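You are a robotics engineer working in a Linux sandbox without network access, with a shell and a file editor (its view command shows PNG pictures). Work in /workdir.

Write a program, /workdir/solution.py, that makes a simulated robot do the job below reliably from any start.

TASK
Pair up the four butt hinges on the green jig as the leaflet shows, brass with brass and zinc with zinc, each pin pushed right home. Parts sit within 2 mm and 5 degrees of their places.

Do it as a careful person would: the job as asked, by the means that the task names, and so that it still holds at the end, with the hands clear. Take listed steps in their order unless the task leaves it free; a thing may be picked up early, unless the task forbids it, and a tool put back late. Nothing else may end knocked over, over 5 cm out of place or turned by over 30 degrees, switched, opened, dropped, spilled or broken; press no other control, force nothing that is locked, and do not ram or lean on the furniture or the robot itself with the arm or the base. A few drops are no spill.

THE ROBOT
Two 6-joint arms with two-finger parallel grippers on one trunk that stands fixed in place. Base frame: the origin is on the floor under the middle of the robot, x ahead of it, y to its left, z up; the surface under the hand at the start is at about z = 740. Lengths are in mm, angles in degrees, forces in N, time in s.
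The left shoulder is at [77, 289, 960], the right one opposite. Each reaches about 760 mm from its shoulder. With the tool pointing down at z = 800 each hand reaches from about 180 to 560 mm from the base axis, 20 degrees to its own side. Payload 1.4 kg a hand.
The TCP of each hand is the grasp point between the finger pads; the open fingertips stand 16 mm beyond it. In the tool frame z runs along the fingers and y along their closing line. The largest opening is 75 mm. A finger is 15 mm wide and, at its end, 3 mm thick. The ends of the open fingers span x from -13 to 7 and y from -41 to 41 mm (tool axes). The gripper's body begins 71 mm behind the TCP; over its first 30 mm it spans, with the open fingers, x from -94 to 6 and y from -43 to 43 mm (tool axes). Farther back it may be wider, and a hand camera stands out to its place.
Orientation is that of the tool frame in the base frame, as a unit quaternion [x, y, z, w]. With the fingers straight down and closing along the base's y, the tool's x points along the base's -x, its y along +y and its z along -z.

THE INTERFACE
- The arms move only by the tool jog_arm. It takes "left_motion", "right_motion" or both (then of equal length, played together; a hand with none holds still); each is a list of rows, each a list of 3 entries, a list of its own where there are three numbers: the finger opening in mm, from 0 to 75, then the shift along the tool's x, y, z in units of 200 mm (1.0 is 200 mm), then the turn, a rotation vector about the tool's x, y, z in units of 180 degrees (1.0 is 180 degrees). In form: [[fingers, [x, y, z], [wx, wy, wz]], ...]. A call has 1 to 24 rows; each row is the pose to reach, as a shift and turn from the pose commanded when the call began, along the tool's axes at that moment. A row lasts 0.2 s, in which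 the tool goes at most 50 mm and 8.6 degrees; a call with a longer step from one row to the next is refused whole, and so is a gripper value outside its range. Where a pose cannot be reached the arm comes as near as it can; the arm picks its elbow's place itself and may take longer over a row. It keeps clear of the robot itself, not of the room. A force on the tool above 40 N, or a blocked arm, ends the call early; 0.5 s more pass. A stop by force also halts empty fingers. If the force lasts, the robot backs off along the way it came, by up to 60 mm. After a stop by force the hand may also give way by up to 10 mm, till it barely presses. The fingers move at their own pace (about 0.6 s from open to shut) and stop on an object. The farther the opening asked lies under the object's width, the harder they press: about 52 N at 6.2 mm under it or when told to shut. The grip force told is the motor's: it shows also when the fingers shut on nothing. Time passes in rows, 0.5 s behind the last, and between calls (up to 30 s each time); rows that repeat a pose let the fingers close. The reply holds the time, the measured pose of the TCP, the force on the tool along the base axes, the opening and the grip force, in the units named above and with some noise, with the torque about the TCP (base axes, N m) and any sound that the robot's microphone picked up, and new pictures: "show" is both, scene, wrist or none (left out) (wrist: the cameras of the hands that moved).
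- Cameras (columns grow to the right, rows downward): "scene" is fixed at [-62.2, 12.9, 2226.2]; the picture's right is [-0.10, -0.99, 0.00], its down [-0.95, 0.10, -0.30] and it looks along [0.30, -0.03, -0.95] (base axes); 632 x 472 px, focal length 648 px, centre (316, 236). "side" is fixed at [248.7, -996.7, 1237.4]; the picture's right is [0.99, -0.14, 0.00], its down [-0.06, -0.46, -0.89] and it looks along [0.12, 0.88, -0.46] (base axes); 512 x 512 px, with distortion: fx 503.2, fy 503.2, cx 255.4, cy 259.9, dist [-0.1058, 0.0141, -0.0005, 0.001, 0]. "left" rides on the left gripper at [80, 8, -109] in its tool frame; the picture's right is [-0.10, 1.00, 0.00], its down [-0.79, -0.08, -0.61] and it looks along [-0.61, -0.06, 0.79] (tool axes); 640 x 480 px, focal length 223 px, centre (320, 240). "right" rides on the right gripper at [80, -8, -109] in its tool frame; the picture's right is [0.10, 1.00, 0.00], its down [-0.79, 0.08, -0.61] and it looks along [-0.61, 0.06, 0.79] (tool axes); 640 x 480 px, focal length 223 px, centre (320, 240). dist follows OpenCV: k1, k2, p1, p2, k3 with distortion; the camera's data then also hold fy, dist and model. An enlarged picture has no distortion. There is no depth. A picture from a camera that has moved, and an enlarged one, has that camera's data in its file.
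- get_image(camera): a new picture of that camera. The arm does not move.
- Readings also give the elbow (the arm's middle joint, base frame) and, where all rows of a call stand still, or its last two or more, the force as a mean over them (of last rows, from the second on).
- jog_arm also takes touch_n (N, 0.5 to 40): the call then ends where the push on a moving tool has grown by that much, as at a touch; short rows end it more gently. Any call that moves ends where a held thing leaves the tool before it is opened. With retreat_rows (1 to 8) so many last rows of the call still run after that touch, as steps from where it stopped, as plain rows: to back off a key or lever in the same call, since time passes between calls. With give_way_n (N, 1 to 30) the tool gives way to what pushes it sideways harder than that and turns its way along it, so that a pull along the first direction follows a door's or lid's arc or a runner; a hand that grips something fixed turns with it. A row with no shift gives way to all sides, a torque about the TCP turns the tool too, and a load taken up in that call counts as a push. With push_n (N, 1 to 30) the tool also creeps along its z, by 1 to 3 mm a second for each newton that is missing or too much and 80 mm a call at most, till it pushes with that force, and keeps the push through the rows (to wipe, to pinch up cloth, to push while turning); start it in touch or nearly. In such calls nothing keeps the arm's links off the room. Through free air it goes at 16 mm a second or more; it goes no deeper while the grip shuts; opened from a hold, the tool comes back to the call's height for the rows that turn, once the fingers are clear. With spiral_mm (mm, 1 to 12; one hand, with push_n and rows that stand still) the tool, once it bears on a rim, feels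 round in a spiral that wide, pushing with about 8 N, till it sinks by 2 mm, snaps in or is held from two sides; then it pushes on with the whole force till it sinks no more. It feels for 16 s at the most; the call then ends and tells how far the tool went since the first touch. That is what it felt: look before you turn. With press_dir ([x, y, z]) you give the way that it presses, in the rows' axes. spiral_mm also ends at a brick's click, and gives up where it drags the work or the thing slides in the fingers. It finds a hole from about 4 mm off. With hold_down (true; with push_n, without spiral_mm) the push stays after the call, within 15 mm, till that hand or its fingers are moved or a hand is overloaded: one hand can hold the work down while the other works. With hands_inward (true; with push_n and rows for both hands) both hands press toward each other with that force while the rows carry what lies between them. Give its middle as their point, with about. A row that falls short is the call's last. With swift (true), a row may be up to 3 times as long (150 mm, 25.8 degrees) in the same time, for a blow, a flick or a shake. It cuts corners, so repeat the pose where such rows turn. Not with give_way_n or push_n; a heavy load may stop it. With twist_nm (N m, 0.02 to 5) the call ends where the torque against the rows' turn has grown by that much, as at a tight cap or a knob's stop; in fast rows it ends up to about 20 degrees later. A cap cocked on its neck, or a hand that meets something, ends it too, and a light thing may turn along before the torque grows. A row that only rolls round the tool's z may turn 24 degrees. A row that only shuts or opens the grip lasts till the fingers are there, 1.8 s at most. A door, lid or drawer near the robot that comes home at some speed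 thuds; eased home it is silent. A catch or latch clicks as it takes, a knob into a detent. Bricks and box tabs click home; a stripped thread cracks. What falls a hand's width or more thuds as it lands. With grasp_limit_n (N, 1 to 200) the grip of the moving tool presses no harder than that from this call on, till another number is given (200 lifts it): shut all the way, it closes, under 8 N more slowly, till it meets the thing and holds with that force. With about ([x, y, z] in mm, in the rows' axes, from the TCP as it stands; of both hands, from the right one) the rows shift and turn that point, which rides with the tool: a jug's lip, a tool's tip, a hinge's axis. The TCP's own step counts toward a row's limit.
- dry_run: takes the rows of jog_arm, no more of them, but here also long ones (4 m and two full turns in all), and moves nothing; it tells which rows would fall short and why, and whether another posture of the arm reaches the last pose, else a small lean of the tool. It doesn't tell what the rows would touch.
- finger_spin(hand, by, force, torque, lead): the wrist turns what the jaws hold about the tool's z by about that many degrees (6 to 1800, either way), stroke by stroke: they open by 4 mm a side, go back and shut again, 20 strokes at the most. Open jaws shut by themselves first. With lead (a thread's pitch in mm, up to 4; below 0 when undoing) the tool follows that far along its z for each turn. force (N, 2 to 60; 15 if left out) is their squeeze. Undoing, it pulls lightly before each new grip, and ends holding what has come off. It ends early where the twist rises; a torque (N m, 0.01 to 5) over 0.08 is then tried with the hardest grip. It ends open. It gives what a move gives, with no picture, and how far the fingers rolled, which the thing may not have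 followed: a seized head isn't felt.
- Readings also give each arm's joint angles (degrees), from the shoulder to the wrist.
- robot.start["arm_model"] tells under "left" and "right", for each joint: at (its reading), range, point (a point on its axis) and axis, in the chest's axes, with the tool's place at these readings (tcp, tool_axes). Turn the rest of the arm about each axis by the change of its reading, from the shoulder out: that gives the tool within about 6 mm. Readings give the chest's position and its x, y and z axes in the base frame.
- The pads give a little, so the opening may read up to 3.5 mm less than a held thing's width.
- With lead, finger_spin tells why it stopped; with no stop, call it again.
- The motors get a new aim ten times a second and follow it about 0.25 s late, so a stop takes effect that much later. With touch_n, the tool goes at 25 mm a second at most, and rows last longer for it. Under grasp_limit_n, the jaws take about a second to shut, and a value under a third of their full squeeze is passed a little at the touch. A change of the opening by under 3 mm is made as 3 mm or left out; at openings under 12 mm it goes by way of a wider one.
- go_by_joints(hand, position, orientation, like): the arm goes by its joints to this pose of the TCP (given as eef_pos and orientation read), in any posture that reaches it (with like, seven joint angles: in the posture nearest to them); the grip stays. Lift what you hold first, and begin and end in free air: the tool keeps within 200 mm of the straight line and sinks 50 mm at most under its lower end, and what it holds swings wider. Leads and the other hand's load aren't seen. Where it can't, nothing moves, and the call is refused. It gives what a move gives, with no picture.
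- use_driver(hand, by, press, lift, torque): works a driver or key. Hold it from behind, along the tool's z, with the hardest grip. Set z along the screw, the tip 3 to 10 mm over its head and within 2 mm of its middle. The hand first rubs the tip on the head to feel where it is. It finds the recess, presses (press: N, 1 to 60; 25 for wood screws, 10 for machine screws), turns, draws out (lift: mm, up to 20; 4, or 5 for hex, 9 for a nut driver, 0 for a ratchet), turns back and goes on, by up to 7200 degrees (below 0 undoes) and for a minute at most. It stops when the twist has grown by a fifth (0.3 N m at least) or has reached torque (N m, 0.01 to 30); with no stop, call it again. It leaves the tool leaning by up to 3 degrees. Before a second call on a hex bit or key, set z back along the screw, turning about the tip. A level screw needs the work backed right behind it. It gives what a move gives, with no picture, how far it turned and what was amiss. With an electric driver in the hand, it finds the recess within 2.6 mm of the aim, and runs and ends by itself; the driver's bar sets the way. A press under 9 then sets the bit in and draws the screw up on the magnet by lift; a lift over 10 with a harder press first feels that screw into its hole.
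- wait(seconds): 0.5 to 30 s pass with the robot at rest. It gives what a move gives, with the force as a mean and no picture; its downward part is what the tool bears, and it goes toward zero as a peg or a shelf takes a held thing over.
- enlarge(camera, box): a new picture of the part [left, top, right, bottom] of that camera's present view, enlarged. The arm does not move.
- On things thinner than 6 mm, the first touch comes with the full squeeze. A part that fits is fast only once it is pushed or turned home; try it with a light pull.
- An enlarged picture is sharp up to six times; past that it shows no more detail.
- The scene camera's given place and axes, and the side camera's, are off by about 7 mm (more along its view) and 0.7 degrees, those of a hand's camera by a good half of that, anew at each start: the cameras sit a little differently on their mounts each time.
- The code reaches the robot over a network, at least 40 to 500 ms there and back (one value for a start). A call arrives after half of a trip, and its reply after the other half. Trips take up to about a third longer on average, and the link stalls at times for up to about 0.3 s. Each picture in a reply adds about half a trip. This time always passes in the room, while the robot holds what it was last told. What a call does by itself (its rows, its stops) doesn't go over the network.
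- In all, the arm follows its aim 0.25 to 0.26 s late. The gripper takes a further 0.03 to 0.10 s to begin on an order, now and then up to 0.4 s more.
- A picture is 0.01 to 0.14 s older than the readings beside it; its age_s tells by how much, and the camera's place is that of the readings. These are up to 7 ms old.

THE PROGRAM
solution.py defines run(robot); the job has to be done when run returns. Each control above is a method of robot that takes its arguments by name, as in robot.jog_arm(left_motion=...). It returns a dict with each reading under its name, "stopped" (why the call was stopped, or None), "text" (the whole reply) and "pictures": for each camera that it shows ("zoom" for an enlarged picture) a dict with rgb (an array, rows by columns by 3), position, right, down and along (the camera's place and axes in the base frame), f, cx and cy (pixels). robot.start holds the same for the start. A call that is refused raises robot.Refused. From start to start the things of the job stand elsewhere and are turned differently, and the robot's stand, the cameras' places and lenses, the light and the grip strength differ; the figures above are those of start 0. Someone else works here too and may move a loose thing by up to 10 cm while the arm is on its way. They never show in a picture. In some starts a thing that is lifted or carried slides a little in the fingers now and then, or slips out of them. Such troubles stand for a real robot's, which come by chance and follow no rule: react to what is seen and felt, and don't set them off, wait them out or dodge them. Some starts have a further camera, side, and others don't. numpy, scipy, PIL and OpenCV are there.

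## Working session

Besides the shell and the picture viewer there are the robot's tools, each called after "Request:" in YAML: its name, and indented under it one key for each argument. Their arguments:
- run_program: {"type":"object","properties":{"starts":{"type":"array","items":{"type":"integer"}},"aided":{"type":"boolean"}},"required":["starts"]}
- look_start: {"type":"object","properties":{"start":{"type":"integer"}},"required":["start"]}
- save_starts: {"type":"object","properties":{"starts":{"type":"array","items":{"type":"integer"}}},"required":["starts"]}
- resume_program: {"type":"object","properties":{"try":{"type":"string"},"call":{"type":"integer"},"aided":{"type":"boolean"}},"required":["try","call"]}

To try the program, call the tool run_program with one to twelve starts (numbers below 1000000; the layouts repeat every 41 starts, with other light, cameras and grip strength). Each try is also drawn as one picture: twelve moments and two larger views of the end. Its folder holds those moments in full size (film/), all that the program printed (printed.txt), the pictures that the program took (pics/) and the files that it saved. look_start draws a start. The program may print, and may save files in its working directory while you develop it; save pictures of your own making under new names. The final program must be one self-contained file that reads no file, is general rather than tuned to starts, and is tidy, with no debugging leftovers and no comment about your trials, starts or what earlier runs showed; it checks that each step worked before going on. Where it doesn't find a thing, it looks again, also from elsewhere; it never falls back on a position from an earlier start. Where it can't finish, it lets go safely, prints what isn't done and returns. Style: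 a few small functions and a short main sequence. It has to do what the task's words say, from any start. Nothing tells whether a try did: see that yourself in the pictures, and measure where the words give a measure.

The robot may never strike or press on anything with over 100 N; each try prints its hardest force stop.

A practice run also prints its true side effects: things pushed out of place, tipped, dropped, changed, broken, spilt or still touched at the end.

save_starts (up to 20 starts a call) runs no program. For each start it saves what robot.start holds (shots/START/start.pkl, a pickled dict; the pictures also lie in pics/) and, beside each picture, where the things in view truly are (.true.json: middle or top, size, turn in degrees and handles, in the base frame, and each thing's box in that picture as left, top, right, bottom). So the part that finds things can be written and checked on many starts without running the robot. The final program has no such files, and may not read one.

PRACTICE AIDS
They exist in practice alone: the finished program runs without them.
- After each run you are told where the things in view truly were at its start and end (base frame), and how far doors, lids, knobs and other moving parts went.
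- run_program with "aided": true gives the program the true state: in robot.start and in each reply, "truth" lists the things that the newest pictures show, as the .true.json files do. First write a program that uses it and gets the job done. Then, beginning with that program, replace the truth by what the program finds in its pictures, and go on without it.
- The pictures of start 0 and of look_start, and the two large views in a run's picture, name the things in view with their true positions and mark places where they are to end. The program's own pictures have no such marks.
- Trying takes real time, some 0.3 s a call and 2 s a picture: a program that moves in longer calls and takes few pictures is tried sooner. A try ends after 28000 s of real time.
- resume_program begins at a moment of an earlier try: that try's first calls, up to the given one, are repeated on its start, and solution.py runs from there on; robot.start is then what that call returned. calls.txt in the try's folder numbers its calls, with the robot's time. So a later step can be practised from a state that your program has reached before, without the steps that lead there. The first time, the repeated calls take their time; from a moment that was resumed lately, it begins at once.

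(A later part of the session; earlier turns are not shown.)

```bash
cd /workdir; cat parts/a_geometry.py
```

```text
"""Pair four butt hinges on the jig: two-knuckle leaves, one-knuckle leaves, then pins.

The parts are found in the scene camera's picture. Near them, models of their edges are fitted to
the hand camera's pictures, and the hand is steered by what it sees, not by the arm's readings.

Lengths are in mm, angles in degrees, and a pose is a 4x4 matrix. A leaf's frame, like the jig's,
has x along the hinge's axis (away from the robot) and its origin under the middle of that axis.
A pin's frame has x toward its tip and its origin on the axis, at the head's shoulder.
"""
from collections import namedtuple
from contextlib import suppress
from copy import copy
from itertools import product

import cv2
import numpy as np
from numpy.linalg import inv, norm
from scipy.spatial import ConvexHull
from scipy.spatial.transform import Rotation

TABLE = 740.0            # height of the bench
JIG_HEIGHT = 30.0
STATION_PITCH = 106.4
PEG_HEIGHT = 5.6
HALF_LENGTH = 38.0       # of a leaf
PLATE = 2.8              # thickness of a leaf
KNUCKLE = 7.2            # radius of a knuckle, and height of the hinge's axis
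PIN_LENGTH = 75.0        # from the shoulder to the tip
PIN_HEAD = 15.6
REST_HEIGHT = 26.0       # of a pin's axis on its rest
FINGERTIP = 16.0         # how far the fingers stand beyond the TCP
HOLES = {"two": [(26, 36.1), (-26, 36.1), (0, 25.1)], "one": [(26, -25.1), (-26, -25.1), (0, -36.1)]}
GROOVES = [(-35.2, 25, REST_HEIGHT), (-35.2, -25, REST_HEIGHT)]      # where a rest holds its pins
KNUCKLES = {"two": [(13.0, 38.0), (-38.0, -13.0)], "one": [(-12.5, 12.5)]}


class Trouble(Exception):
    """A step did not work."""


class Missing(Trouble):
    """A part is not where it seemed to be."""


FAULTS = (Trouble, ValueError, cv2.error)      # what a new try may cure, also a fit that breaks down


# ---------------------------------------------------------------- poses

def frame(x=0.0, y=0.0, z=0.0, yaw=0.0, pitch=0.0, roll=0.0):
    return rigid(Rotation.from_euler("ZYX", [yaw, pitch, roll], degrees=True).as_matrix(), (x, y, z))


def rigid(rotation, position):
    pose = np.eye(4)
    pose[:3, :3], pose[:3, 3] = rotation, position
    return pose


def spin(vector):
    """The rotation matrix of a rotation vector in radians."""
    return Rotation.from_rotvec(vector).as_matrix()


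def turn_of(pose):
    return Rotation.from_matrix(pose[..., :3, :3]).as_rotvec(degrees=True)


def yaw_of(pose):
    return np.degrees(np.arctan2(pose[1, 0], pose[0, 0]))


def apply(pose, points):
    return np.asarray(points, float) @ pose[:3, :3].T + pose[:3, 3]


def offset(a, b):
    """How far one pose lies from another: mm along, and degrees about, its axes."""
    return np.abs(np.r_[(inv(a) @ b)[:3, 3], turn_of(inv(a) @ b)])


def apart(a, b):
    """The distance between two poses, seen from above."""
    return norm(a[:2, 3] - b[:2, 3])


# ---------------------------------------------------------------- shapes

def line(a, b, step=2.0, face=(0, 0, 0)):
    """Edge samples: rows of point, tangent and the normal of a face that has to be in view."""
    a, b = np.array(a, float), np.array(b, float)
    count = max(2, int(norm(b - a) / step))
    points = a + (np.arange(count)[:, None] + 0.5) / count * (b - a)
    return np.hstack([points, np.tile(np.r_[(b - a) / norm(b - a), face], (count, 1))])


def loop(corners, face=(0, 0, 0)):
    return np.vstack([line(a, b, 3.0, face) for a, b in zip(corners, np.roll(corners, 1, 0))])


def ring(centre, radius, axis, count, face=(0, 0)):
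    """Edge samples of a circle about a frame's axis; face has an axial and a radial part."""
    along, u, v = np.roll(np.eye(3), -axis, 0)
    angle = np.arange(count)[:, None] * 2 * np.pi / count
    out = np.cos(angle) * u + np.sin(angle) * v
    return np.hstack([centre + radius * out, np.cross(along, out), face[0] * along + face[1] * out])


def hull(points):
    """A convex solid, as its planes."""
    return np.unique(ConvexHull(points).equations.round(4), axis=0)


def block(*spans):
    return hull(list(product(*spans)))


def barrel(x0, x1, z, radius):
    return hull(np.vstack([ring((x, 0, z), radius, 0, 16)[:, :3] for x in (x0, x1)]))


class Shape:
    """Sharp edges, cylinders (whose outline depends on the view) and solids that hide them."""

    def __init__(self, edges=(), rods=(), solids=()):
        self.edges, self.rods, self.solids = np.vstack([np.zeros((0, 9)), *edges]), list(rods), list(solids)

    def __add__(self, other):
        return Shape([self.edges, other.edges], self.rods + other.rods, self.solids + other.solids)

    def at(self, pose):
        edges = (self.edges.reshape(-1, 3) @ pose[:3, :3].T).reshape(-1, 9)
        edges[:, :3] += pose[:3, 3]
        rods = [(apply(pose, a), apply(pose, b), radius) for a, b, radius in self.rods]
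        return Shape([edges], rods, [planes @ inv(pose) for planes in self.solids])

    def clearance(self, clouds):
        """About how far each cloud of points keeps from the solids; below zero where it enters one."""
        gaps = [(clouds @ planes[:, :3].T + planes[:, 3]).max(2).min(1) for planes in self.solids]
        return np.min([np.full(len(clouds), np.inf)] + gaps, 0)

    def hides(self, points, eye, margin):
        hidden = np.zeros(len(points), bool)
        for planes in self.solids:
            near, far = (p @ planes[:, :3].T + planes[:, 3] - margin for p in (eye, points))
            cut = near / np.where(near == far, 1e-9, near - far)
            enter = np.where(near > 0, np.where(far < 0, cut, 2), 0).max(1)
            hidden |= enter < np.where((near <= 0) & (far > 0), cut, 1).min(1)
        return hidden

    def outline(self, eye):
        """The edge samples that can be seen from the eye."""
        edges = [self.edges]
        for a, b, radius in self.rods:
            along = np.subtract(b, a) / norm(np.subtract(b, a))
            toward = eye - a - along * (along @ (eye - a))
            cos = min(radius / norm(toward), 1.0)
            for sin in (np.sqrt(1 - cos ** 2), -np.sqrt(1 - cos ** 2)):
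                side = radius / norm(toward) * (cos * toward + sin * np.cross(along, toward))
                edges.append(line(a + side, b + side))
        edges = np.vstack(edges)
        edges = edges[((eye - edges[:, :3]) * edges[:, 6:]).sum(1) >= 0]
        return edges[~self.hides(edges[:, :3], eye, -0.3)]


def leaf_shape(kind):
    side = 1 if kind == "two" else -1
    inner, outer, top, end = 8.5 * side, 46.1 * side, PLATE - 0.6, HALF_LENGTH
    edges = [line((1 - end, outer, top), (end - 1, outer, top))]
    edges += [line((x, inner + side, top), (x, outer - side, top)) for x in (-end, end)]
    for x0, x1 in KNUCKLES["one" if kind == "two" else "two"]:
        edges.append(line((x0 + 1, inner, top), (x1 - 1, inner, top)))
    for x, y in HOLES[kind]:
        edges += [ring((x, y, PLATE), 4.0, 2, 20), ring((x, y, PLATE - 1.45), 2.7, 2, 16, (0.7, -0.72))]
    rods, solids = [], [block((-end, end), (inner, outer), (0, PLATE - 1.3))]
    for x0, x1 in KNUCKLES[kind]:
        rods.append(((x0 + 1, 0, KNUCKLE), (x1 - 1, 0, KNUCKLE), KNUCKLE + 0.1))
        solids.append(barrel(x0 + 0.7, x1 - 0.7, KNUCKLE, KNUCKLE))
        for x, out in ((x0, -1), (x1, 1)):
            edges += [ring((x - 0.7 * out, 0, KNUCKLE), KNUCKLE + 0.1, 0, 24, (0, 1)),
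                      ring((x, 0, KNUCKLE), KNUCKLE - 0.6, 0, 24, (out, 0)),
                      ring((x - 0.9 * out, 0, KNUCKLE), 4.3, 0, 24, (out, -0.5))]
    return Shape(edges, rods, solids)


def pin_shape():
    edges = [ring((-PIN_HEAD, 0, 0), 4.0, 0, 20), ring((-12.5, 0, 0), 7.0, 0, 32), ring((0, 0, 0), 7.0, 0, 32),
             ring((70, 0, 0), 4.0, 0, 32, (-0.36, -0.93)), ring((PIN_LENGTH - 0.4, 0, 0), 2.3, 0, 24, (0.36, 0.93))]
    rods = [((-12.5, 0, 0), (0, 0, 0), 7.0), ((1, 0, 0), (70, 0, 0), 4.0)]
    return Shape(edges, rods, [barrel(-PIN_HEAD, 0, 0, 4), barrel(-12.5, 0, 0, 7), barrel(0, 70, 0, 4)])


def station(number):
    """A hinge's place in the jig's frame, counted from the left."""
    return frame(y=(1.5 - number) * STATION_PITCH)


def jig_shape():
    front, fence, back, top, end = -38.0, 42.4, 53.9, 13.2, 212.7
    edges = [line((x, -end, z), (x, end, z), 4) for x, z in ((front, 0), (fence, top), (back, top))]
    for y in (-end, end):
        edges += [line((front, y, 0), (fence, y, 0)), line((fence, y, top), (back, y, top))]
    rods = []
    for middle in (station(number)[1, 3] for number in range(4)):
        label = [(front, middle + y, z) for y, z in ((-30.4, -4), (30.4, -4), (30.4, -22), (-30.4, -22))]
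        edges.append(loop(label, (-1, 0, 0)))
        for x, y in np.add(HOLES["two"][:2] + HOLES["one"][:2], (0, middle)):
            edges += [ring((x, y, 3.9), 2.6, 2, 20, (0.7, 0.7)), ring((x, y, PEG_HEIGHT), 1.07, 2, 8),
                      ring((x, y, 0), 2.6, 2, 16, (0, 1))]
            rods.append(((x, y, 0), (x, y, 3.9), 2.6))
    solids = [block((front, back), (-end, end), (-JIG_HEIGHT, 0)), block((fence, back), (-end, end), (0, top)),
              block((front, back), (-end - 13, end + 13), (-JIG_HEIGHT, -19))]
    return Shape(edges, rods, solids)


def rest_shape():
    """The wooden rest with two pins on it; its origin is on the bench."""
    edges, solids = [], []
    for x0, x1, top in ((-40, 40, 6), (-23, -13, REST_HEIGHT), (19, 29, REST_HEIGHT)):
        edges.append(loop([(x0, -50, top), (x1, -50, top), (x1, 50, top), (x0, 50, top)]))
        solids.append(block((x0, x1), (-50, 50), (0, top)))
    return sum((pin_shape().at(frame(*groove)) for groove in GROOVES), Shape(edges, (), solids))


def finger_shape(gap):
    """Both fingers and the gripper's body, in the tool's frame."""
    edges, solids = [], [block((-94, 6), (-30, 30), (-110, -61))]
    for side in (1, -1):
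        def at(x, thickness, z):
            return x, side * (gap / 2 + thickness), z
        edges += [line(at(6, 2.8, 15), at(6, 7.4, -10.9), 1.5), line(at(6, 7.4, -10.9), at(6, 12.1, -22), 1.5),
                  line(at(6, 0.4, 16), at(6, 1.6, 16), 0.3), line(at(4, 0, 16), at(-4, 0, 16), 1),
                  line(at(-9.2, 0, 14), at(-27.3, 0.7, -8), 1.5)]
        neck = [at(-27, 0.7, -9), at(6, 1, -11), at(6, 7.4, -11)]
        solids += [hull(neck + [at(6, 3.5, -68), at(-75, 3, -68), at(-75, 3, -60), at(6, 25, -68), at(6, 25, -52)]),
                   hull(neck + [at(x, thickness, 16) for x in (6, -7) for thickness in (0, 2.7)])]
    return Shape(edges, (), solids)


SHAPES = {"two": leaf_shape("two"), "one": leaf_shape("one"), "pin": pin_shape(), "rest": rest_shape()}
PIN = SHAPES["pin"]
PIN_END = Shape([PIN.edges[PIN.edges[:, 0] < 10]], PIN.rods[:1], PIN.solids)
PIN_IN_BORE = Shape([PIN.edges[PIN.edges[:, 0] < -10]], PIN.rods, PIN.solids)
JIG = jig_shape()
NOTHING = Shape()
```

```bash
cd /workdir; cat parts/b_vision.py parts/c_arm.py
```

```text
# ---------------------------------------------------------------- seeing

LOOSE = (10, 10, 10, 5, 5, 5)        # how far a fit may stray from its guess: mm along, degrees about x, y, z
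LEVEL = (10, 10, 20, 0.1, 0.1, 5)
FLAT = (10, 10, 0.1, 0.1, 0.1, 5)
TILTED = (10, 10, 0.1, 10, 10, 5)
SHIFTED = (10, 10, 10, 0.3, 0.3, 0.3)
FIXED = (0.3, 0.3, 0.3, 0.1, 0.1, 0.1)
AXIAL = (10, 1, 1, 0.1, 1, 1)
NEAR = (4, 3, 2, 1.5, 1, 0.8, 0.8)   # how far off, in mm, a fit seeks its edges, round by round
WIDE = (9, 9, 7, 7, 5, 5) + NEAR


def camera_pose(picture):
    axes = np.array([picture["right"], picture["down"], picture["along"]]).T
    return rigid(Rotation.from_matrix(axes).as_matrix(), picture["position"])


def lens_of(picture):
    f = picture["f"]
    return np.array([[f, 0, picture["cx"] - 0.5], [0, f, picture["cy"] - 0.5], [0, 0, 1]])


def project(lens, points):
    return points[:, :2] / np.maximum(points[:, 2:], 1) * lens[0, 0] + lens[:2, 2]


def slopes(image):
    return cv2.Sobel(image, -1, 1, 0) / 8, cv2.Sobel(image, -1, 0, 1) / 8


class View:
    """A picture, with the pose of its camera and what is known to stand in the way."""

    def __init__(self, picture, pose, screen=NOTHING):
        self.rgb, self.lens, self.pose, self.screen = picture["rgb"], lens_of(picture), pose, screen
        self.image = cv2.GaussianBlur(16 * np.sqrt(self.rgb.astype(np.float32) + 10), (0, 0), 0.9)
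        self.slopes, self.heeded = slopes(self.image), np.ones(self.rgb.shape[:2], np.float32)

    def since(self, before):
        """This view, blind to all that has stayed the same since an earlier one of the same place."""
        view, change = copy(self), norm(cv2.GaussianBlur(self.image - before.image, (0, 0), 1), axis=2)
        view.heeded = cv2.dilate(np.float32(change > 10), np.ones((5, 5)))
        view.slopes = [slope * view.heeded[..., None] for slope in self.slopes]
        return view

    def pixels(self, pose, points):
        return project(self.lens, apply(inv(self.pose) @ pose, points))

    def visible(self, shape, pose, screen):
        """The shape's edge samples that this picture should show."""
        edges = shape.outline((inv(pose) @ self.pose)[:3, 3])
        pixels = self.pixels(pose, edges[:, :3])
        edges = edges[((pixels > 2) & (pixels < np.array(self.rgb.shape[1::-1]) - 3)).all(1)]
        return edges[~(self.screen + screen).hides(apply(pose, edges[:, :3]), self.pose[:3, 3], 0.8)]

    def nearest_edges(self, pose, edges, reach):
        """For each sample: the picture's edge within reach (pixels), its normal and its weight."""
        pixels = self.pixels(pose, edges[:, :3])
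        along = self.pixels(pose, edges[:, :3] + 0.1 * edges[:, 3:6]) - pixels
        along /= norm(along, axis=1, keepdims=True) + 1e-9
        normal = along[:, ::-1] * (-1, 1)
        steps = np.arange(-reach, reach + 0.01, 0.5)
        grid = (pixels[:, None] + steps[:, None] * normal[:, None]).astype(np.float32)
        slope = np.stack([cv2.remap(s, grid, None, cv2.INTER_CUBIC) for s in self.slopes], -1)
        across, lengthwise = (norm(np.einsum("nsck,nk->nsc", slope, d), axis=2) for d in (normal, along))
        before, here, after = across[:, :-2], across[:, 1:-1], across[:, 2:]
        peak = (here >= before) & (here > after) & (here > 2 * lengthwise[:, 1:-1]) & (here > 1.5)
        strength = peak * here / (here + 5)
        best = np.arange(len(edges)), (strength * np.exp(-2 * (steps[1:-1] / reach) ** 2)).argmax(1)
        fine = 0.25 * (before - after)[best] / np.minimum((before - 2 * here + after)[best], -1e-6)
        shift = steps[1:-1][best[1]] + np.clip(fine, -0.5, 0.5)
        return pixels + shift[:, None] * normal, normal, strength[best]

    def fit(self, shape, guess, stray=LOOSE, screen=NOTHING, reaches=NEAR):
        """The pose that lays the shape on the picture's edges, and the share of its edges found."""
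        pose, stiffness = guess, np.r_[np.ones(3), np.full(3, 57.3)] / stray
        for reach in reaches:
            edges = self.visible(shape, pose, screen)
            if len(edges) < 20:
                return guess, 0.0
            points = edges[:, :3]
            scale = self.lens[0, 0] / np.median(apply(inv(self.pose) @ pose, points)[:, 2])
            reach = max(reach * scale, 2.5)
            found, normal, strength = self.nearest_edges(pose, edges, reach)
            for _ in range(4):
                seen = inv(self.pose) @ pose
                near = apply(seen, points)
                miss = ((project(self.lens, near) - found) * normal).sum(1)
                pull = np.c_[normal, -(normal * near[:, :2]).sum(1) / near[:, 2]]
                pull = (pull * self.lens[0, 0] / near[:, 2:]) @ seen[:3, :3]
                slope = np.c_[pull, np.cross(points, pull)]
                weighted = slope.T * strength / ((reach / 4) ** 2 + miss ** 2) / 4
                moved = inv(guess) @ pose
                drift = np.r_[moved[:3, 3], np.radians(turn_of(moved))]
                step = -np.linalg.solve(weighted @ slope + np.diag(stiffness ** 2),
                                        weighted @ miss + stiffness ** 2 * drift)
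                pose = pose @ rigid(spin(step[3:]), step[:3])
        return pose, float(np.mean((strength > 0) * np.exp(-(miss / 1.2) ** 2)))

    def best(self, shape, starts, stray=LOOSE, screen=NOTHING, reaches=NEAR):
        return max((self.fit(shape, start, stray, screen, reaches) for start in starts), key=lambda fit: fit[1])

    def directions(self, plane, half, cell):
        """The picture's edge directions (as doubled angles) on a square of a frame's x-y plane."""
        to_plane = np.array([[cell / 2, 0, -half], [0, cell / 2, -half], [0, 0, 0], [0, 0, 1]])
        size = 2 * int(2 * half / cell) + 1
        warp, flags = self.lens @ (inv(self.pose) @ plane)[:3] @ to_plane, cv2.INTER_LINEAR | cv2.WARP_INVERSE_MAP
        flat = cv2.pyrDown(cv2.warpPerspective(np.dstack([self.image, self.heeded]), warp, (size, size),
                                               flags=flags, borderMode=cv2.BORDER_REPLICATE))
        dx, dy = (slope[..., :3] * flat[..., 3:] for slope in slopes(flat))
        field = np.dstack([(dx * dx - dy * dy).sum(2), (2 * dx * dy).sum(2)])
        return cv2.GaussianBlur(field / ((dx * dx + dy * dy).sum(2)[..., None] + 16), (0, 0), 0.8)

    def search(self, shape, guess, span, yaws, count, screen=NOTHING, cell=1.0):
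        """The likeliest poses of a shape, shifted by up to span and turned in its own x-y plane."""
        eye = (inv(guess) @ self.pose)[:3, 3]
        shadows = []
        for yaw in yaws:
            turned = shape.at(frame(yaw=yaw))
            edges = turned.outline(eye) if span > 60 else self.visible(turned, guess, screen)
            ends = np.stack([edges[:, :3], edges[:, :3] + 0.1 * edges[:, 3:6]])
            ends = (eye + (ends - eye) * eye[2] / (eye[2] - ends[..., 2:]))[..., :2]
            ends = ends[:, norm(ends[0], axis=1) < 260]         # a grazing view casts endless shadows
            shadows.append((ends[0] / cell, 2 * np.arctan2(*(ends[1] - ends[0]).T[::-1]) + np.pi))
        size = int(max(np.abs(points).max(initial=0) for points, _ in shadows)) + 2
        shifts = int(span / cell)
        field = self.directions(guess, (shifts + size) * cell, cell)
        scores = []
        for points, angle in shadows:
            template = np.zeros((2 * size + 1, 2 * size + 1, 2), np.float32)
            np.add.at(template, tuple(np.rint(points + size).astype(int).T[::-1]), np.c_[np.cos(angle), np.sin(angle)])
            scores.append(cv2.matchTemplate(field, template, cv2.TM_CCORR) / max(len(points), 20))
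        best, which, poses = np.max(scores, 0), np.argmax(scores, 0), []
        for _ in range(count):
            row, column = np.unravel_index(best.argmax(), best.shape)
            poses.append(guess @ frame((column - shifts) * cell, (row - shifts) * cell, yaw=yaws[which[row, column]]))
            cv2.circle(best, (int(column), int(row)), int(max(3, span / 30) / cell), -1, -1)
        return poses

    def find(self, shape, guess, span=0, yaws=(0,), stray=LOOSE, screen=NOTHING):
        """The best fit near a guess, and its score."""
        pose, score = self.fit(shape, guess, stray, screen)
        if score > 0.64 and shape is not PIN:
            return pose, score
        if span:
            pose, _ = self.best(shape, [pose] + self.search(shape, guess, span, yaws, 3, screen), stray, screen)
        sight = (inv(pose) @ self.pose)[:3, 3]
        nudges = [(0, 0, 0), (3, 0, 0), (-3, 0, 0), (0, 3, 0), (0, -3, 0)]
        nudges += [depth * sight / norm(sight) for depth in (-6, 6) if stray[2] > 1]
        nudges += [(0, 0, 0, 0, pitch) for pitch in (-7, -3.5, 3.5, 7) if stray[2] > 1 and shape is PIN]
        return self.best(shape, [pose @ frame(*nudge) for nudge in nudges], stray, screen)

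    def recognise(self, kind, guess, span=0, yaws=(0,), stray=LOOSE):
        """Find a loose part; a pin is told from other straight things by its head."""
        pose, score = self.find(SHAPES[kind], guess, span, yaws, stray)
        if kind == "pin":
            score = min(score, self.fit(PIN_END, pose, FIXED, reaches=(0.8,))[1] + 0.15)
        return pose, score

    def metal(self, shape, pose):
        """Tell brass from zinc by the colour of a part's round faces, where they do not glare."""
        skin = np.vstack([ring(middle, radius, 0, 16, (0, 1))
                          for a, b, radius in shape.rods for middle in np.linspace(a, b, 8)[1:-1]])
        sight = (inv(pose) @ self.pose)[:3, 3] - skin[:, :3]
        spots = self.pixels(pose, skin[(sight * skin[:, 6:]).sum(1) > 0.7 * norm(sight, axis=1), :3])
        red, _, blue = cv2.remap(self.rgb, spots.astype(np.float32)[None], None, cv2.INTER_LINEAR)[0].T + 1.0
        return "brass" if np.median(((red - blue) / (red + blue))[red <= np.median(red)]) > 0.17 else "zinc"


def enlarged(robot, camera, pose, points):
    """An enlarged picture round some points, from a camera that stands at this pose."""
    whole = robot.start["pictures"][camera]
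    size = np.array(whole["rgb"].shape[1::-1], float)
    pixels = np.clip(project(lens_of(whole), apply(inv(pose), points)), 0, size)
    half = size / 2 * np.clip((np.ptp(pixels, axis=0) / size).max(), 1 / 6, 0.99)
    centre = np.clip((pixels.min(0) + pixels.max(0)) / 2, half, size - half)
    box = [int(round(value)) for value in (*(centre - half), *(centre + half))]
    return robot.enlarge(camera=camera, box=box)["pictures"]["zoom"]


def patch(pose, dx, dy):
    """The corners of a rectangle round a pose."""
    return apply(pose, list(product((-dx, dx), (-dy, dy), (0,))))


# ---------------------------------------------------------------- moving

JOINTS = [0, 1, 3, 4, 5, 6]                                   # the readings that belong to real joints
STIFFNESS = np.array([80, 80, 80, 15, 10, 10]) * 1000.0       # N mm per radian
FRICTION = np.radians([0.33, 0.9, 0.5, 0.35, 0.45, 0.5])      # how far each joint's aim leads before it slips
MARGIN = np.radians([[5, -5], [8, -5], [24, -8], [5, -8], [15, -15], [8, -8]])
DOWN = frame(pitch=180)                                       # fingers down, closing along y


def between(a, b):
    """The poses that lead from a to b, in steps that are short enough for a row."""
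    shift, turn = (inv(a) @ b)[:3, 3], np.radians(turn_of(inv(a) @ b))
    count = int(max(norm(shift) / 45, np.degrees(norm(turn)) / 8)) + 1
    return [a @ rigid(spin(share * turn), share * shift) for share in np.arange(1, count + 1) / count]


class Arm:
    """One arm. Its poses are the readings, corrected by the errors that its camera has seen."""

    def __init__(self, robot, side):
        self.robot, self.side, self.sign = robot, side, 1 if side == "left" else -1
        model, chest = robot.start["arm_model"][side], np.array(robot.start["chest position"])
        self.zero, self.limits = (np.radians(model[key])[JOINTS] for key in ("at", "range"))
        self.axes, self.pivots = np.array(model["axis"])[JOINTS], np.array(model["point"])[JOINTS] + chest
        self.axes /= norm(self.axes, axis=1, keepdims=True)
        self.tool = rigid(Rotation.from_matrix(np.array(model["tool_axes"]).T).as_matrix(), model["tcp"] + chest)
        self.twist = np.zeros(3)        # how far the wrist's joints truly stand from their readings
        self.opening = 75.0
        self.read(robot.start)
        self.mount = inv(self.pose) @ camera_pose(robot.start["pictures"][side])
        self.aim, self.lead = self.joints, np.zeros(6)

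    def forward(self, joints):
        """The tool's poses and Jacobians for rows of joint angles."""
        joints = np.atleast_2d(joints)
        pose, axes, pivots = np.tile(np.eye(4), (len(joints), 1, 1)), [], []
        for axis, pivot, angle in zip(self.axes, self.pivots, (joints - self.zero).T):
            axes.append(pose[:, :3, :3] @ axis)
            pivots.append(pose[:, :3, :3] @ pivot + pose[:, :3, 3])
            step = np.tile(np.eye(4), (len(joints), 1, 1))
            step[:, :3, :3] = spin(angle[:, None] * axis)
            step[:, :3, 3] = pivot - step[:, :3, :3] @ pivot
            pose = pose @ step
        pose = pose @ self.tool
        return pose, np.concatenate([np.cross(axes, pose[:, :3, 3] - pivots), axes], 2).transpose(1, 2, 0)

    def corrected(self, poses, jacobians):
        poses = poses.copy()
        poses[:, :3, :3] = spin(jacobians[:, 3:, 3:] @ self.twist) @ poses[:, :3, :3]
        return poses

    def solve(self, goals, correct=True):
        """Joint angles for some poses, and which of the poses are within easy reach."""
        goals = np.reshape(goals, (-1, 4, 4))
        joints = np.tile(np.radians([0, 40, 85, 50, 90, 0]), (len(goals), 1))
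        for _ in range(18):
            poses, jacobians = self.forward(joints)
            poses = self.corrected(poses, jacobians) if correct else poses
            turn = turn_of(goals[:, :3, :3] @ poses[:, :3, :3].transpose(0, 2, 1))
            miss = np.c_[goals[:, :3, 3] - poses[:, :3, 3], np.radians(turn)]
            step = np.linalg.solve(jacobians + 1e-6 * np.eye(6), miss[..., None])[..., 0]
            joints += step / np.maximum(1, np.abs(step).max(1, keepdims=True) / 0.5)
            joints[:, :5] = np.clip(joints[:, :5], *self.limits[:5].T)
            joints[:, 5] = (joints[:, 5] + np.pi) % (2 * np.pi) - np.pi
        low, high = (self.limits + MARGIN).T
        return joints, (norm(miss, axis=1) < 0.1) & ((joints > low) & (joints < high)).all(1)

    def read(self, reply):
        self.reply = reply
        read = rigid(Rotation.from_quat(reply[self.side + "_orientation"]).as_matrix(), reply[self.side + "_eef_pos"])
        self.gap = reply[self.side + "_finger_gap"]
        self.joints = self.solve(read, correct=False)[0][0]
        self.pose = self.corrected(read[None], self.forward(self.joints)[1])[0]

    def true_up(self, turn):
        """Take in that the hand truly stands turned by this much; return the change of its pose."""
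        before = self.pose
        self.twist += np.linalg.solve(self.forward(self.joints)[1][0, 3:, 3:], turn)
        self.read(self.reply)
        return self.pose @ inv(before)

    def play(self, aims, straighten=0.0):
        """Send the motors' aim through rows of joint angles; False if the arm was stopped."""
        path, goals = [self.forward(self.aim + self.lead)[0][0]], self.forward(aims)[0]
        goals[:, :3, 3] += straighten
        for goal in goals:
            path += between(path[-1], goal)
        for first in range(0, len(path) - 1, 24):
            steps = inv(path[first]) @ path[first + 1:first + 25]
            rows = [[self.opening, list(step[:3, 3] / 200), list(turn_of(step) / 180)] for step in steps]
            self.read(self.robot.jog_arm(**{self.side + "_motion": rows}))
            if self.reply["stopped"]:
                self.aim, self.lead = self.joints, np.zeros(6)
                return False
        return True

    def skirt(self, points, ends):
        """Bend a path so that it comes no nearer to the shoulder than its ends are."""
        out, room = (points - self.pivots[0]) * (1, 1, 0), min(330, *norm((ends - self.pivots[0])[:, :2], axis=1))
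        return points + out * np.maximum(0, room / norm(out, axis=1, keepdims=True) - 1)

    def move(self, goal, speed=40.0, force=(0, 0, 0)):
        """Go straight to a pose, at up to speed mm a row, and bear on what is there with a force."""
        end = self.solve(goal)[0][0]
        end = end + self.forward(end)[1][0, :3].T @ force / STIFFNESS
        lead = np.where(np.abs(end - self.aim) > FRICTION, np.sign(end - self.aim) * FRICTION, self.lead)
        ends = self.forward([self.aim, end])[0][:, :3, 3]
        count = int(max(norm(ends[1] - ends[0]) / speed, np.degrees(norm(end - self.aim)) / 5)) + 1
        share = np.arange(1, count + 1)[:, None] / count
        aims = self.aim + share * (end - self.aim)
        straighten = self.skirt(ends[0] + share * (ends[1] - ends[0]), ends) - self.forward(aims)[0][:, :3, 3]
        if self.play(aims + lead, straighten):
            self.aim, self.lead = end, lead

    def approach(self, goal, way, trust=1.0):
        """Come to a pose with each joint moving as it will when the tool goes on along a way.

        Friction then acts the same each time, so that the miss can be taken out of the next move, as far as
        it is trusted to recur.
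        """
        end = self.solve(goal)[0][0]
        rate = np.linalg.solve(self.forward(end)[1][0], np.r_[way, 0, 0, 0])
        lead = np.sign(rate + 0.0003) * FRICTION
        left = np.r_[1, np.linspace(1, 0, 8) ** 2][:, None]
        aims = end + lead - left * (2.5 * lead + np.sign(lead) * np.radians(0.9) + 5 * rate)
        if self.play(np.vstack([(self.aim + self.lead + aims[0]) / 2, aims])):
            self.aim, self.lead = end + trust * (self.joints - end), lead

    def hover(self, goal):
        """Come to a stand just over a pose, so that no joint has to turn back on the way down."""
        for _ in range(3):
            self.approach(frame(z=18) @ goal, (0, 0, -1))
            if norm((self.pose - frame(z=18) @ goal)[:3, 3]) < 2.5:
                break

    def nudge(self, force):
        """Bear a little more one way for a moment."""
        more = force @ self.forward(self.aim)[1][0, :3] / STIFFNESS
        self.play(self.aim + self.lead + np.outer([0.25, 0.5, 0.75, 1, 1, 0.5, 0], more))

    def rise(self, height, speed=15.0):
        self.move(frame(z=max(0.0, height - self.pose[2, 3])) @ self.pose, speed)

    def reach(self, goal, speed):
        """Move through free air, and make sure that the hand gets there."""
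        for _ in range(2):
            self.move(goal, speed)
            if self.reply["stopped"]:
                raise Trouble(self.reply["stopped"])
            if norm((self.pose - goal)[:3, 3]) < 25:
                return
            log("   STOP short", inv(goal) @ self.pose, self.reply["text"][:300])
            self.aim = self.joints
        raise Trouble("the hand does not get there")

    def travel(self, goal):
        """Go to a pose over the top of the things on the bench."""
        height = max(goal[2, 3], TABLE + 80)
        if self.pose[2, 3] < height - 15:
            self.rise(height)
        self.reach(frame(z=height - goal[2, 3]) @ goal, 30.0)
        if height > goal[2, 3]:
            self.reach(goal, 15.0)

    def grip(self, opening):
        self.opening = float(opening)
        self.play([self.aim + self.lead] * 3)

    def holds(self):
        return self.opening == 0 and 2 < self.gap < 28

    def park(self):
        self.aim = self.joints
        self.rise(TABLE + 130, 30)
        self.move(frame(150, 560 * self.sign, TABLE + 200, yaw=65 * self.sign) @ DOWN)

    def look(self, points):
        camera = self.pose @ self.mount
        return View(enlarged(self.robot, self.side, camera, points), camera, finger_shape(self.gap).at(self.pose))
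```

```bash
cd /workdir; cat parts/d_bench.py
```

```text
# ---------------------------------------------------------------- the bench

MIDDLE = {"two": frame(y=19.5), "one": frame(y=-19.5), "pin": frame(30), "rest": frame()}
LYING = {"two": frame(), "one": frame(), "pin": frame(z=7)}                            # on a flat top
HOME = {"two": frame(), "one": frame(), "pin": frame(-HALF_LENGTH, 0, KNUCKLE)}       # in a station's frame
TRUNK = Shape(solids=[block((-200, 172), (-440, 440), (TABLE, 870))])
Part = namedtuple("Part", "kind pose score")


class Bench:
    """What is known of the work: the jig, the parts that sit on it, and the loose ones."""

    def __init__(self, robot, span):
        self.robot, self.camera = robot, camera_pose(robot.start["pictures"]["scene"])
        self.fitted, self.loose, self.astray = set(), [], {}
        self.missed = []        # the tool's poses where the fingers have lately shut on nothing
        guess = frame(490, 0, TABLE + JIG_HEIGHT)
        view = self.look(guess, span + 30, span + 230)
        starts = view.search(JIG, guess, span, np.arange(-(span // 17), span // 17 + 1), 4, cell=2.0)
        self.jig, score = max((view.find(JIG, start, stray=LEVEL) for start in starts), key=lambda fit: fit[1])
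        if score < 0.3:
            raise Trouble("the jig is not in sight")
        sight = (self.jig - self.camera)[:3, 3]
        self.shift(sight * (TABLE + JIG_HEIGHT - self.jig[2, 3]) / sight[2])

    def shift(self, by):
        """Take in that the camera, and so the jig, truly stands this much off."""
        self.jig, self.camera = frame(*by) @ self.jig, frame(*by) @ self.camera

    def look(self, pose, dx, dy):
        return View(enlarged(self.robot, "scene", self.camera, patch(pose, dx, dy)), self.camera)

    def work(self):
        """The jig with the parts on it, in its own frame."""
        return sum((SHAPES[kind].at(station(number) @ HOME[kind]) for kind, number in self.fitted), JIG)

    def side(self, sign):
        return frame(self.jig[0, 3], self.jig[1, 3] + 270 * sign, TABLE)

    def survey(self, sign):
        """Find the leaves and the rest on one side of the bench."""
        view = self.look(self.side(sign), 290, 330)
        found = [part for kind in ("two", "one", "rest") for part in hunt(view, kind, self.side(sign), 330)]
        self.loose = distinct(part for part in found if part.score > (0.35 if part.kind == "rest" else 0.5)
                              and self.is_off_jig(centre(part), 0))
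        return view

    def is_off_jig(self, spot, room):
        x, y = apply(inv(self.jig), spot[:3, 3])[:2]
        return abs(x - 8) > 46 + room or abs(y) > 225 + room

    def is_free(self, spot):
        """Is there room to lay a leaf down here?"""
        return spot[0, 3] > 285 and self.is_off_jig(spot, 48) and all(
            apart(spot, centre(part)) > 92 + 20 * (part.kind == "rest") for part in self.loose)

    def strays(self, view, kind, spot, span, levels=(0,)):
        """Parts that have fallen near a spot: on the bench, or at a higher level on the jig."""
        homes = [self.jig @ station(number) @ HOME[kind] @ MIDDLE[kind] for done, number in self.fitted if done == kind]
        found = []
        for level in levels:
            parts = hunt(view, kind, frame(z=level) @ spot @ LYING[kind], span, range(0, 360, 5), 2.0, TILTED)
            found += [part for part in parts
                      if centre(part)[0, 3] > 215 and self.is_off_jig(centre(part), 0) == (level == 0)]
        return [part for part in found if all(norm(offset(home, centre(part))[[0, 1, 5]]) > 12 for home in homes)]

    def obstacles(self, part):
        others = [SHAPES[other.kind].at(other.pose) for other in self.loose if apart(centre(other), centre(part)) > 50]
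        return sum(others, self.work().at(self.jig))


def centre(part):
    return part.pose @ MIDDLE[part.kind]


def hunt(view, kind, plane, span, yaws=range(0, 360, 6), cell=2.0, stray=FLAT):
    """What may be parts of one kind that lie on a plane."""
    starts = view.search(SHAPES[kind], plane, span, yaws, 6, cell=cell)
    return [Part(kind, *view.recognise(kind, start, stray=stray)) for start in starts]


def distinct(parts):
    """Of the parts that would lie in the same place, the one that fits best."""
    kept = []
    for part in sorted(parts, key=lambda part: -part.score):
        room = {"pin": 20, "rest": 60}.get(part.kind, 40)
        if all(apart(centre(part), centre(other)) > max(room, 60 * (other.kind == "rest")) for other in kept):
            kept.append(part)
    return kept


def find_mount(arm, least):
    """Learn where the hand's camera sits, from where it sees the open fingers."""
    view = arm.look(apply(arm.pose, list(product((-30, 10), (-48, 48), (-25, 20)))))
    view.screen = NOTHING
    starts = [arm.pose @ frame(*shift) for shift in product((-10, -5, 0, 5, 10), (-7, 0, 7), (-12, -4, 4, 12))]
    fingers, score = view.best(finger_shape(arm.gap), starts, SHIFTED, reaches=WIDE)
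    log("fingers", inv(arm.pose) @ fingers, score, view=view, items=[(finger_shape(arm.gap), fingers)])
    if score < least:
        raise Trouble(f"the {arm.side} hand does not see both its fingers")
    arm.mount = inv(fingers) @ arm.pose @ arm.mount


def calibrate(arm, bench, height, least):
    """Over the jig, learn how the hand and its camera truly stand."""
    spot = station(1.5 - 1.5 * arm.sign)
    arm.opening = 60.0
    arm.travel(bench.jig @ spot @ frame(-25, 0, height, pitch=-20) @ DOWN)
    find_mount(arm, least)
    view = arm.look(patch(bench.jig @ spot @ frame(y=-30 * arm.sign), 70, 120))
    guesses = [bench.jig @ spot @ frame(0, 0, rise, 0, *lean) @ inv(spot)
               for rise, *lean in product((0, -12, 12), (0, -3, 3), (0, -3, 3))]
    starts = [start for guess in guesses for start in view.search(JIG, guess, 45, range(-6, 7, 2), 3, cell=1.5)]
    seen, score = view.best(JIG, starts, reaches=WIDE)
    log("jig", seen, score, view=view, items=[(JIG, seen)])
    if score < 0.5:
        raise Trouble(f"the {arm.side} hand does not see the jig")
    arm.jig = arm.true_up(np.radians(turn_of(bench.jig @ inv(seen)))) @ seen
    arm.park()


# ---------------------------------------------------------------- planning a grasp

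def hand_points():
    """Points on the outside of the open fingers, the gripper's body and its camera, in the tool's frame."""
    rungs = [((6, 17, 16), (-7, 17, 16)), ((6, 22, -10), (-27, 20, -10)), ((6, 30, -28), (-45, 24, -28)),
             ((6, 40, -45), (-62, 30, -45)), ((12, 48, -62), (-94, 48, -62))]
    rungs = np.vstack([np.linspace(a, b, count, endpoint=False) for a, b, count in zip(rungs, rungs[1:], (5, 3, 2, 1))]
                      + [rungs[-1:]])
    side = np.vstack([*np.linspace(rungs[:, 0], rungs[:, 1], 4), (75, 20, -100), (105, 20, -115)])
    return np.vstack([side, side * (1, -1, 1)])


HAND = hand_points()


def grasps(kind):
    """Ways to hold a part, as the tool's poses in its frame, and how awkward each is."""
    poses, costs = [], []
    spots = {"two": (24, -25), "one": (0,), "pin": (0,)}[kind]
    turns = list(product((0, 180), (0, 6, -6, 12, -12))) + ([] if kind == "pin" else [(90, 0), (-90, 0)])
    for spot, (yaw, roll), tilt in product(spots, turns, range(-10, 45, 5)):
        depth = 5.5 if kind == "pin" else KNUCKLE - PLATE - 8.5 * abs(np.sin(np.radians(roll)))
        inset = (depth - 6 * np.sin(np.radians(abs(tilt)))) / np.cos(np.radians(tilt))
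        axis = frame(tilt / 6 - 12) if kind == "pin" else frame(spot, 0, KNUCKLE)
        poses.append(axis @ frame(roll=roll) @ frame(yaw=yaw, pitch=-tilt) @ DOWN @ frame(z=inset - FINGERTIP))
        awkward = ((tilt - 15) / 12) ** 2 + (roll / 5) ** 2 + (spot * (yaw - 90) > 0)
        costs.append(14 - tilt / 10 if is_endwise(poses[-1]) else awkward)
    return np.array(poses), np.array(costs)


def is_endwise(holds):
    """Does a grasp take a knuckle by its ends? That only serves to get a leaf out of a tight place."""
    return np.abs(holds[..., 0, 1]) > 0.5


def strain(arm, tools, obstacles=NOTHING):
    """How hard it is to come down to each of the tool's poses; infinite where it can't be done."""
    joints, low = arm.solve(tools)
    high = arm.solve(frame(z=45) @ tools)[1]
    points = np.einsum("nij,kj->nki", tools[:, :3, :3], HAND) + tools[:, None, :3, 3]
    stretch = (np.maximum(0, 58 - np.degrees(joints[:, 2])) / 13) ** 2
    tight, trunk = np.clip(6 - obstacles.clearance(points), 0, 15) ** 2, TRUNK.clearance(points)
    return np.where(low & high & (trunk > 3), stretch + tight + 1.5 * (trunk < 10), np.inf)


def plan(arm, bench, part, goals):
    """The best grasp for taking a part to its goals, and where to lay it down on the way, if anywhere."""
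    holds, costs = grasps(part.kind)
    obstacles = bench.obstacles(part)
    taking = costs + strain(arm, part.pose @ holds, obstacles)
    for tools in (inv(missed) @ part.pose @ holds for missed in bench.missed):
        taking += 15 * ((norm(tools[:, :3, 3], axis=1) < 20) & (np.abs(tools[:, 1, 1]) > 0.8))
    fitting = np.where(is_endwise(holds), np.inf, np.max([strain(arm, goal @ holds) for goal in goals], 0))
    direct = taking + fitting
    best = (direct.min(), holds[direct.argmin()], None)
    if best[0] > (30 if part.kind == "pin" else 5) + (costs + fitting).min():
        first, second = np.argsort(taking)[:12], np.argsort(costs + fitting)[:12]
        spots = [frame(*centre(part)[:2, 3], TABLE)] + [
            frame(bench.jig[0, 3] + x, bench.jig[1, 3] + y * arm.sign, TABLE)
            for x in (-100, -140, -180, -50, 0) for y in range(80, 460, 40)]
        spots = [spot for spot in spots if bench.is_free(spot)]
        for spot in sorted(spots, key=lambda spot: apart(spot, centre(part)))[:14]:
            lying = LYING[part.kind] @ inv(MIDDLE[part.kind])
            lays = np.array([spot @ frame(yaw=yaw) @ lying for yaw in range(0, 360, 20)])
            tools = (lays[:, None] @ holds[np.r_[first, second]]).reshape(-1, 4, 4)
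            both = strain(arm, tools, obstacles).reshape(len(lays), 2, -1) + (taking[first], (costs + fitting)[second])
            total = both.min(2).sum(1) + 3 + apart(spot, centre(part)) / 100
            total += [(yaw_of(lay) / 120) ** 2 for lay in lays]
            if total.min() < best[0]:
                best = (total.min(), holds[first[both[total.argmin(), 0].argmin()]], lays[total.argmin()])
    if not np.isfinite(best[0]):
        raise Trouble("there is no way to grasp it")
    log("plan", best)
    return best[1:]
```

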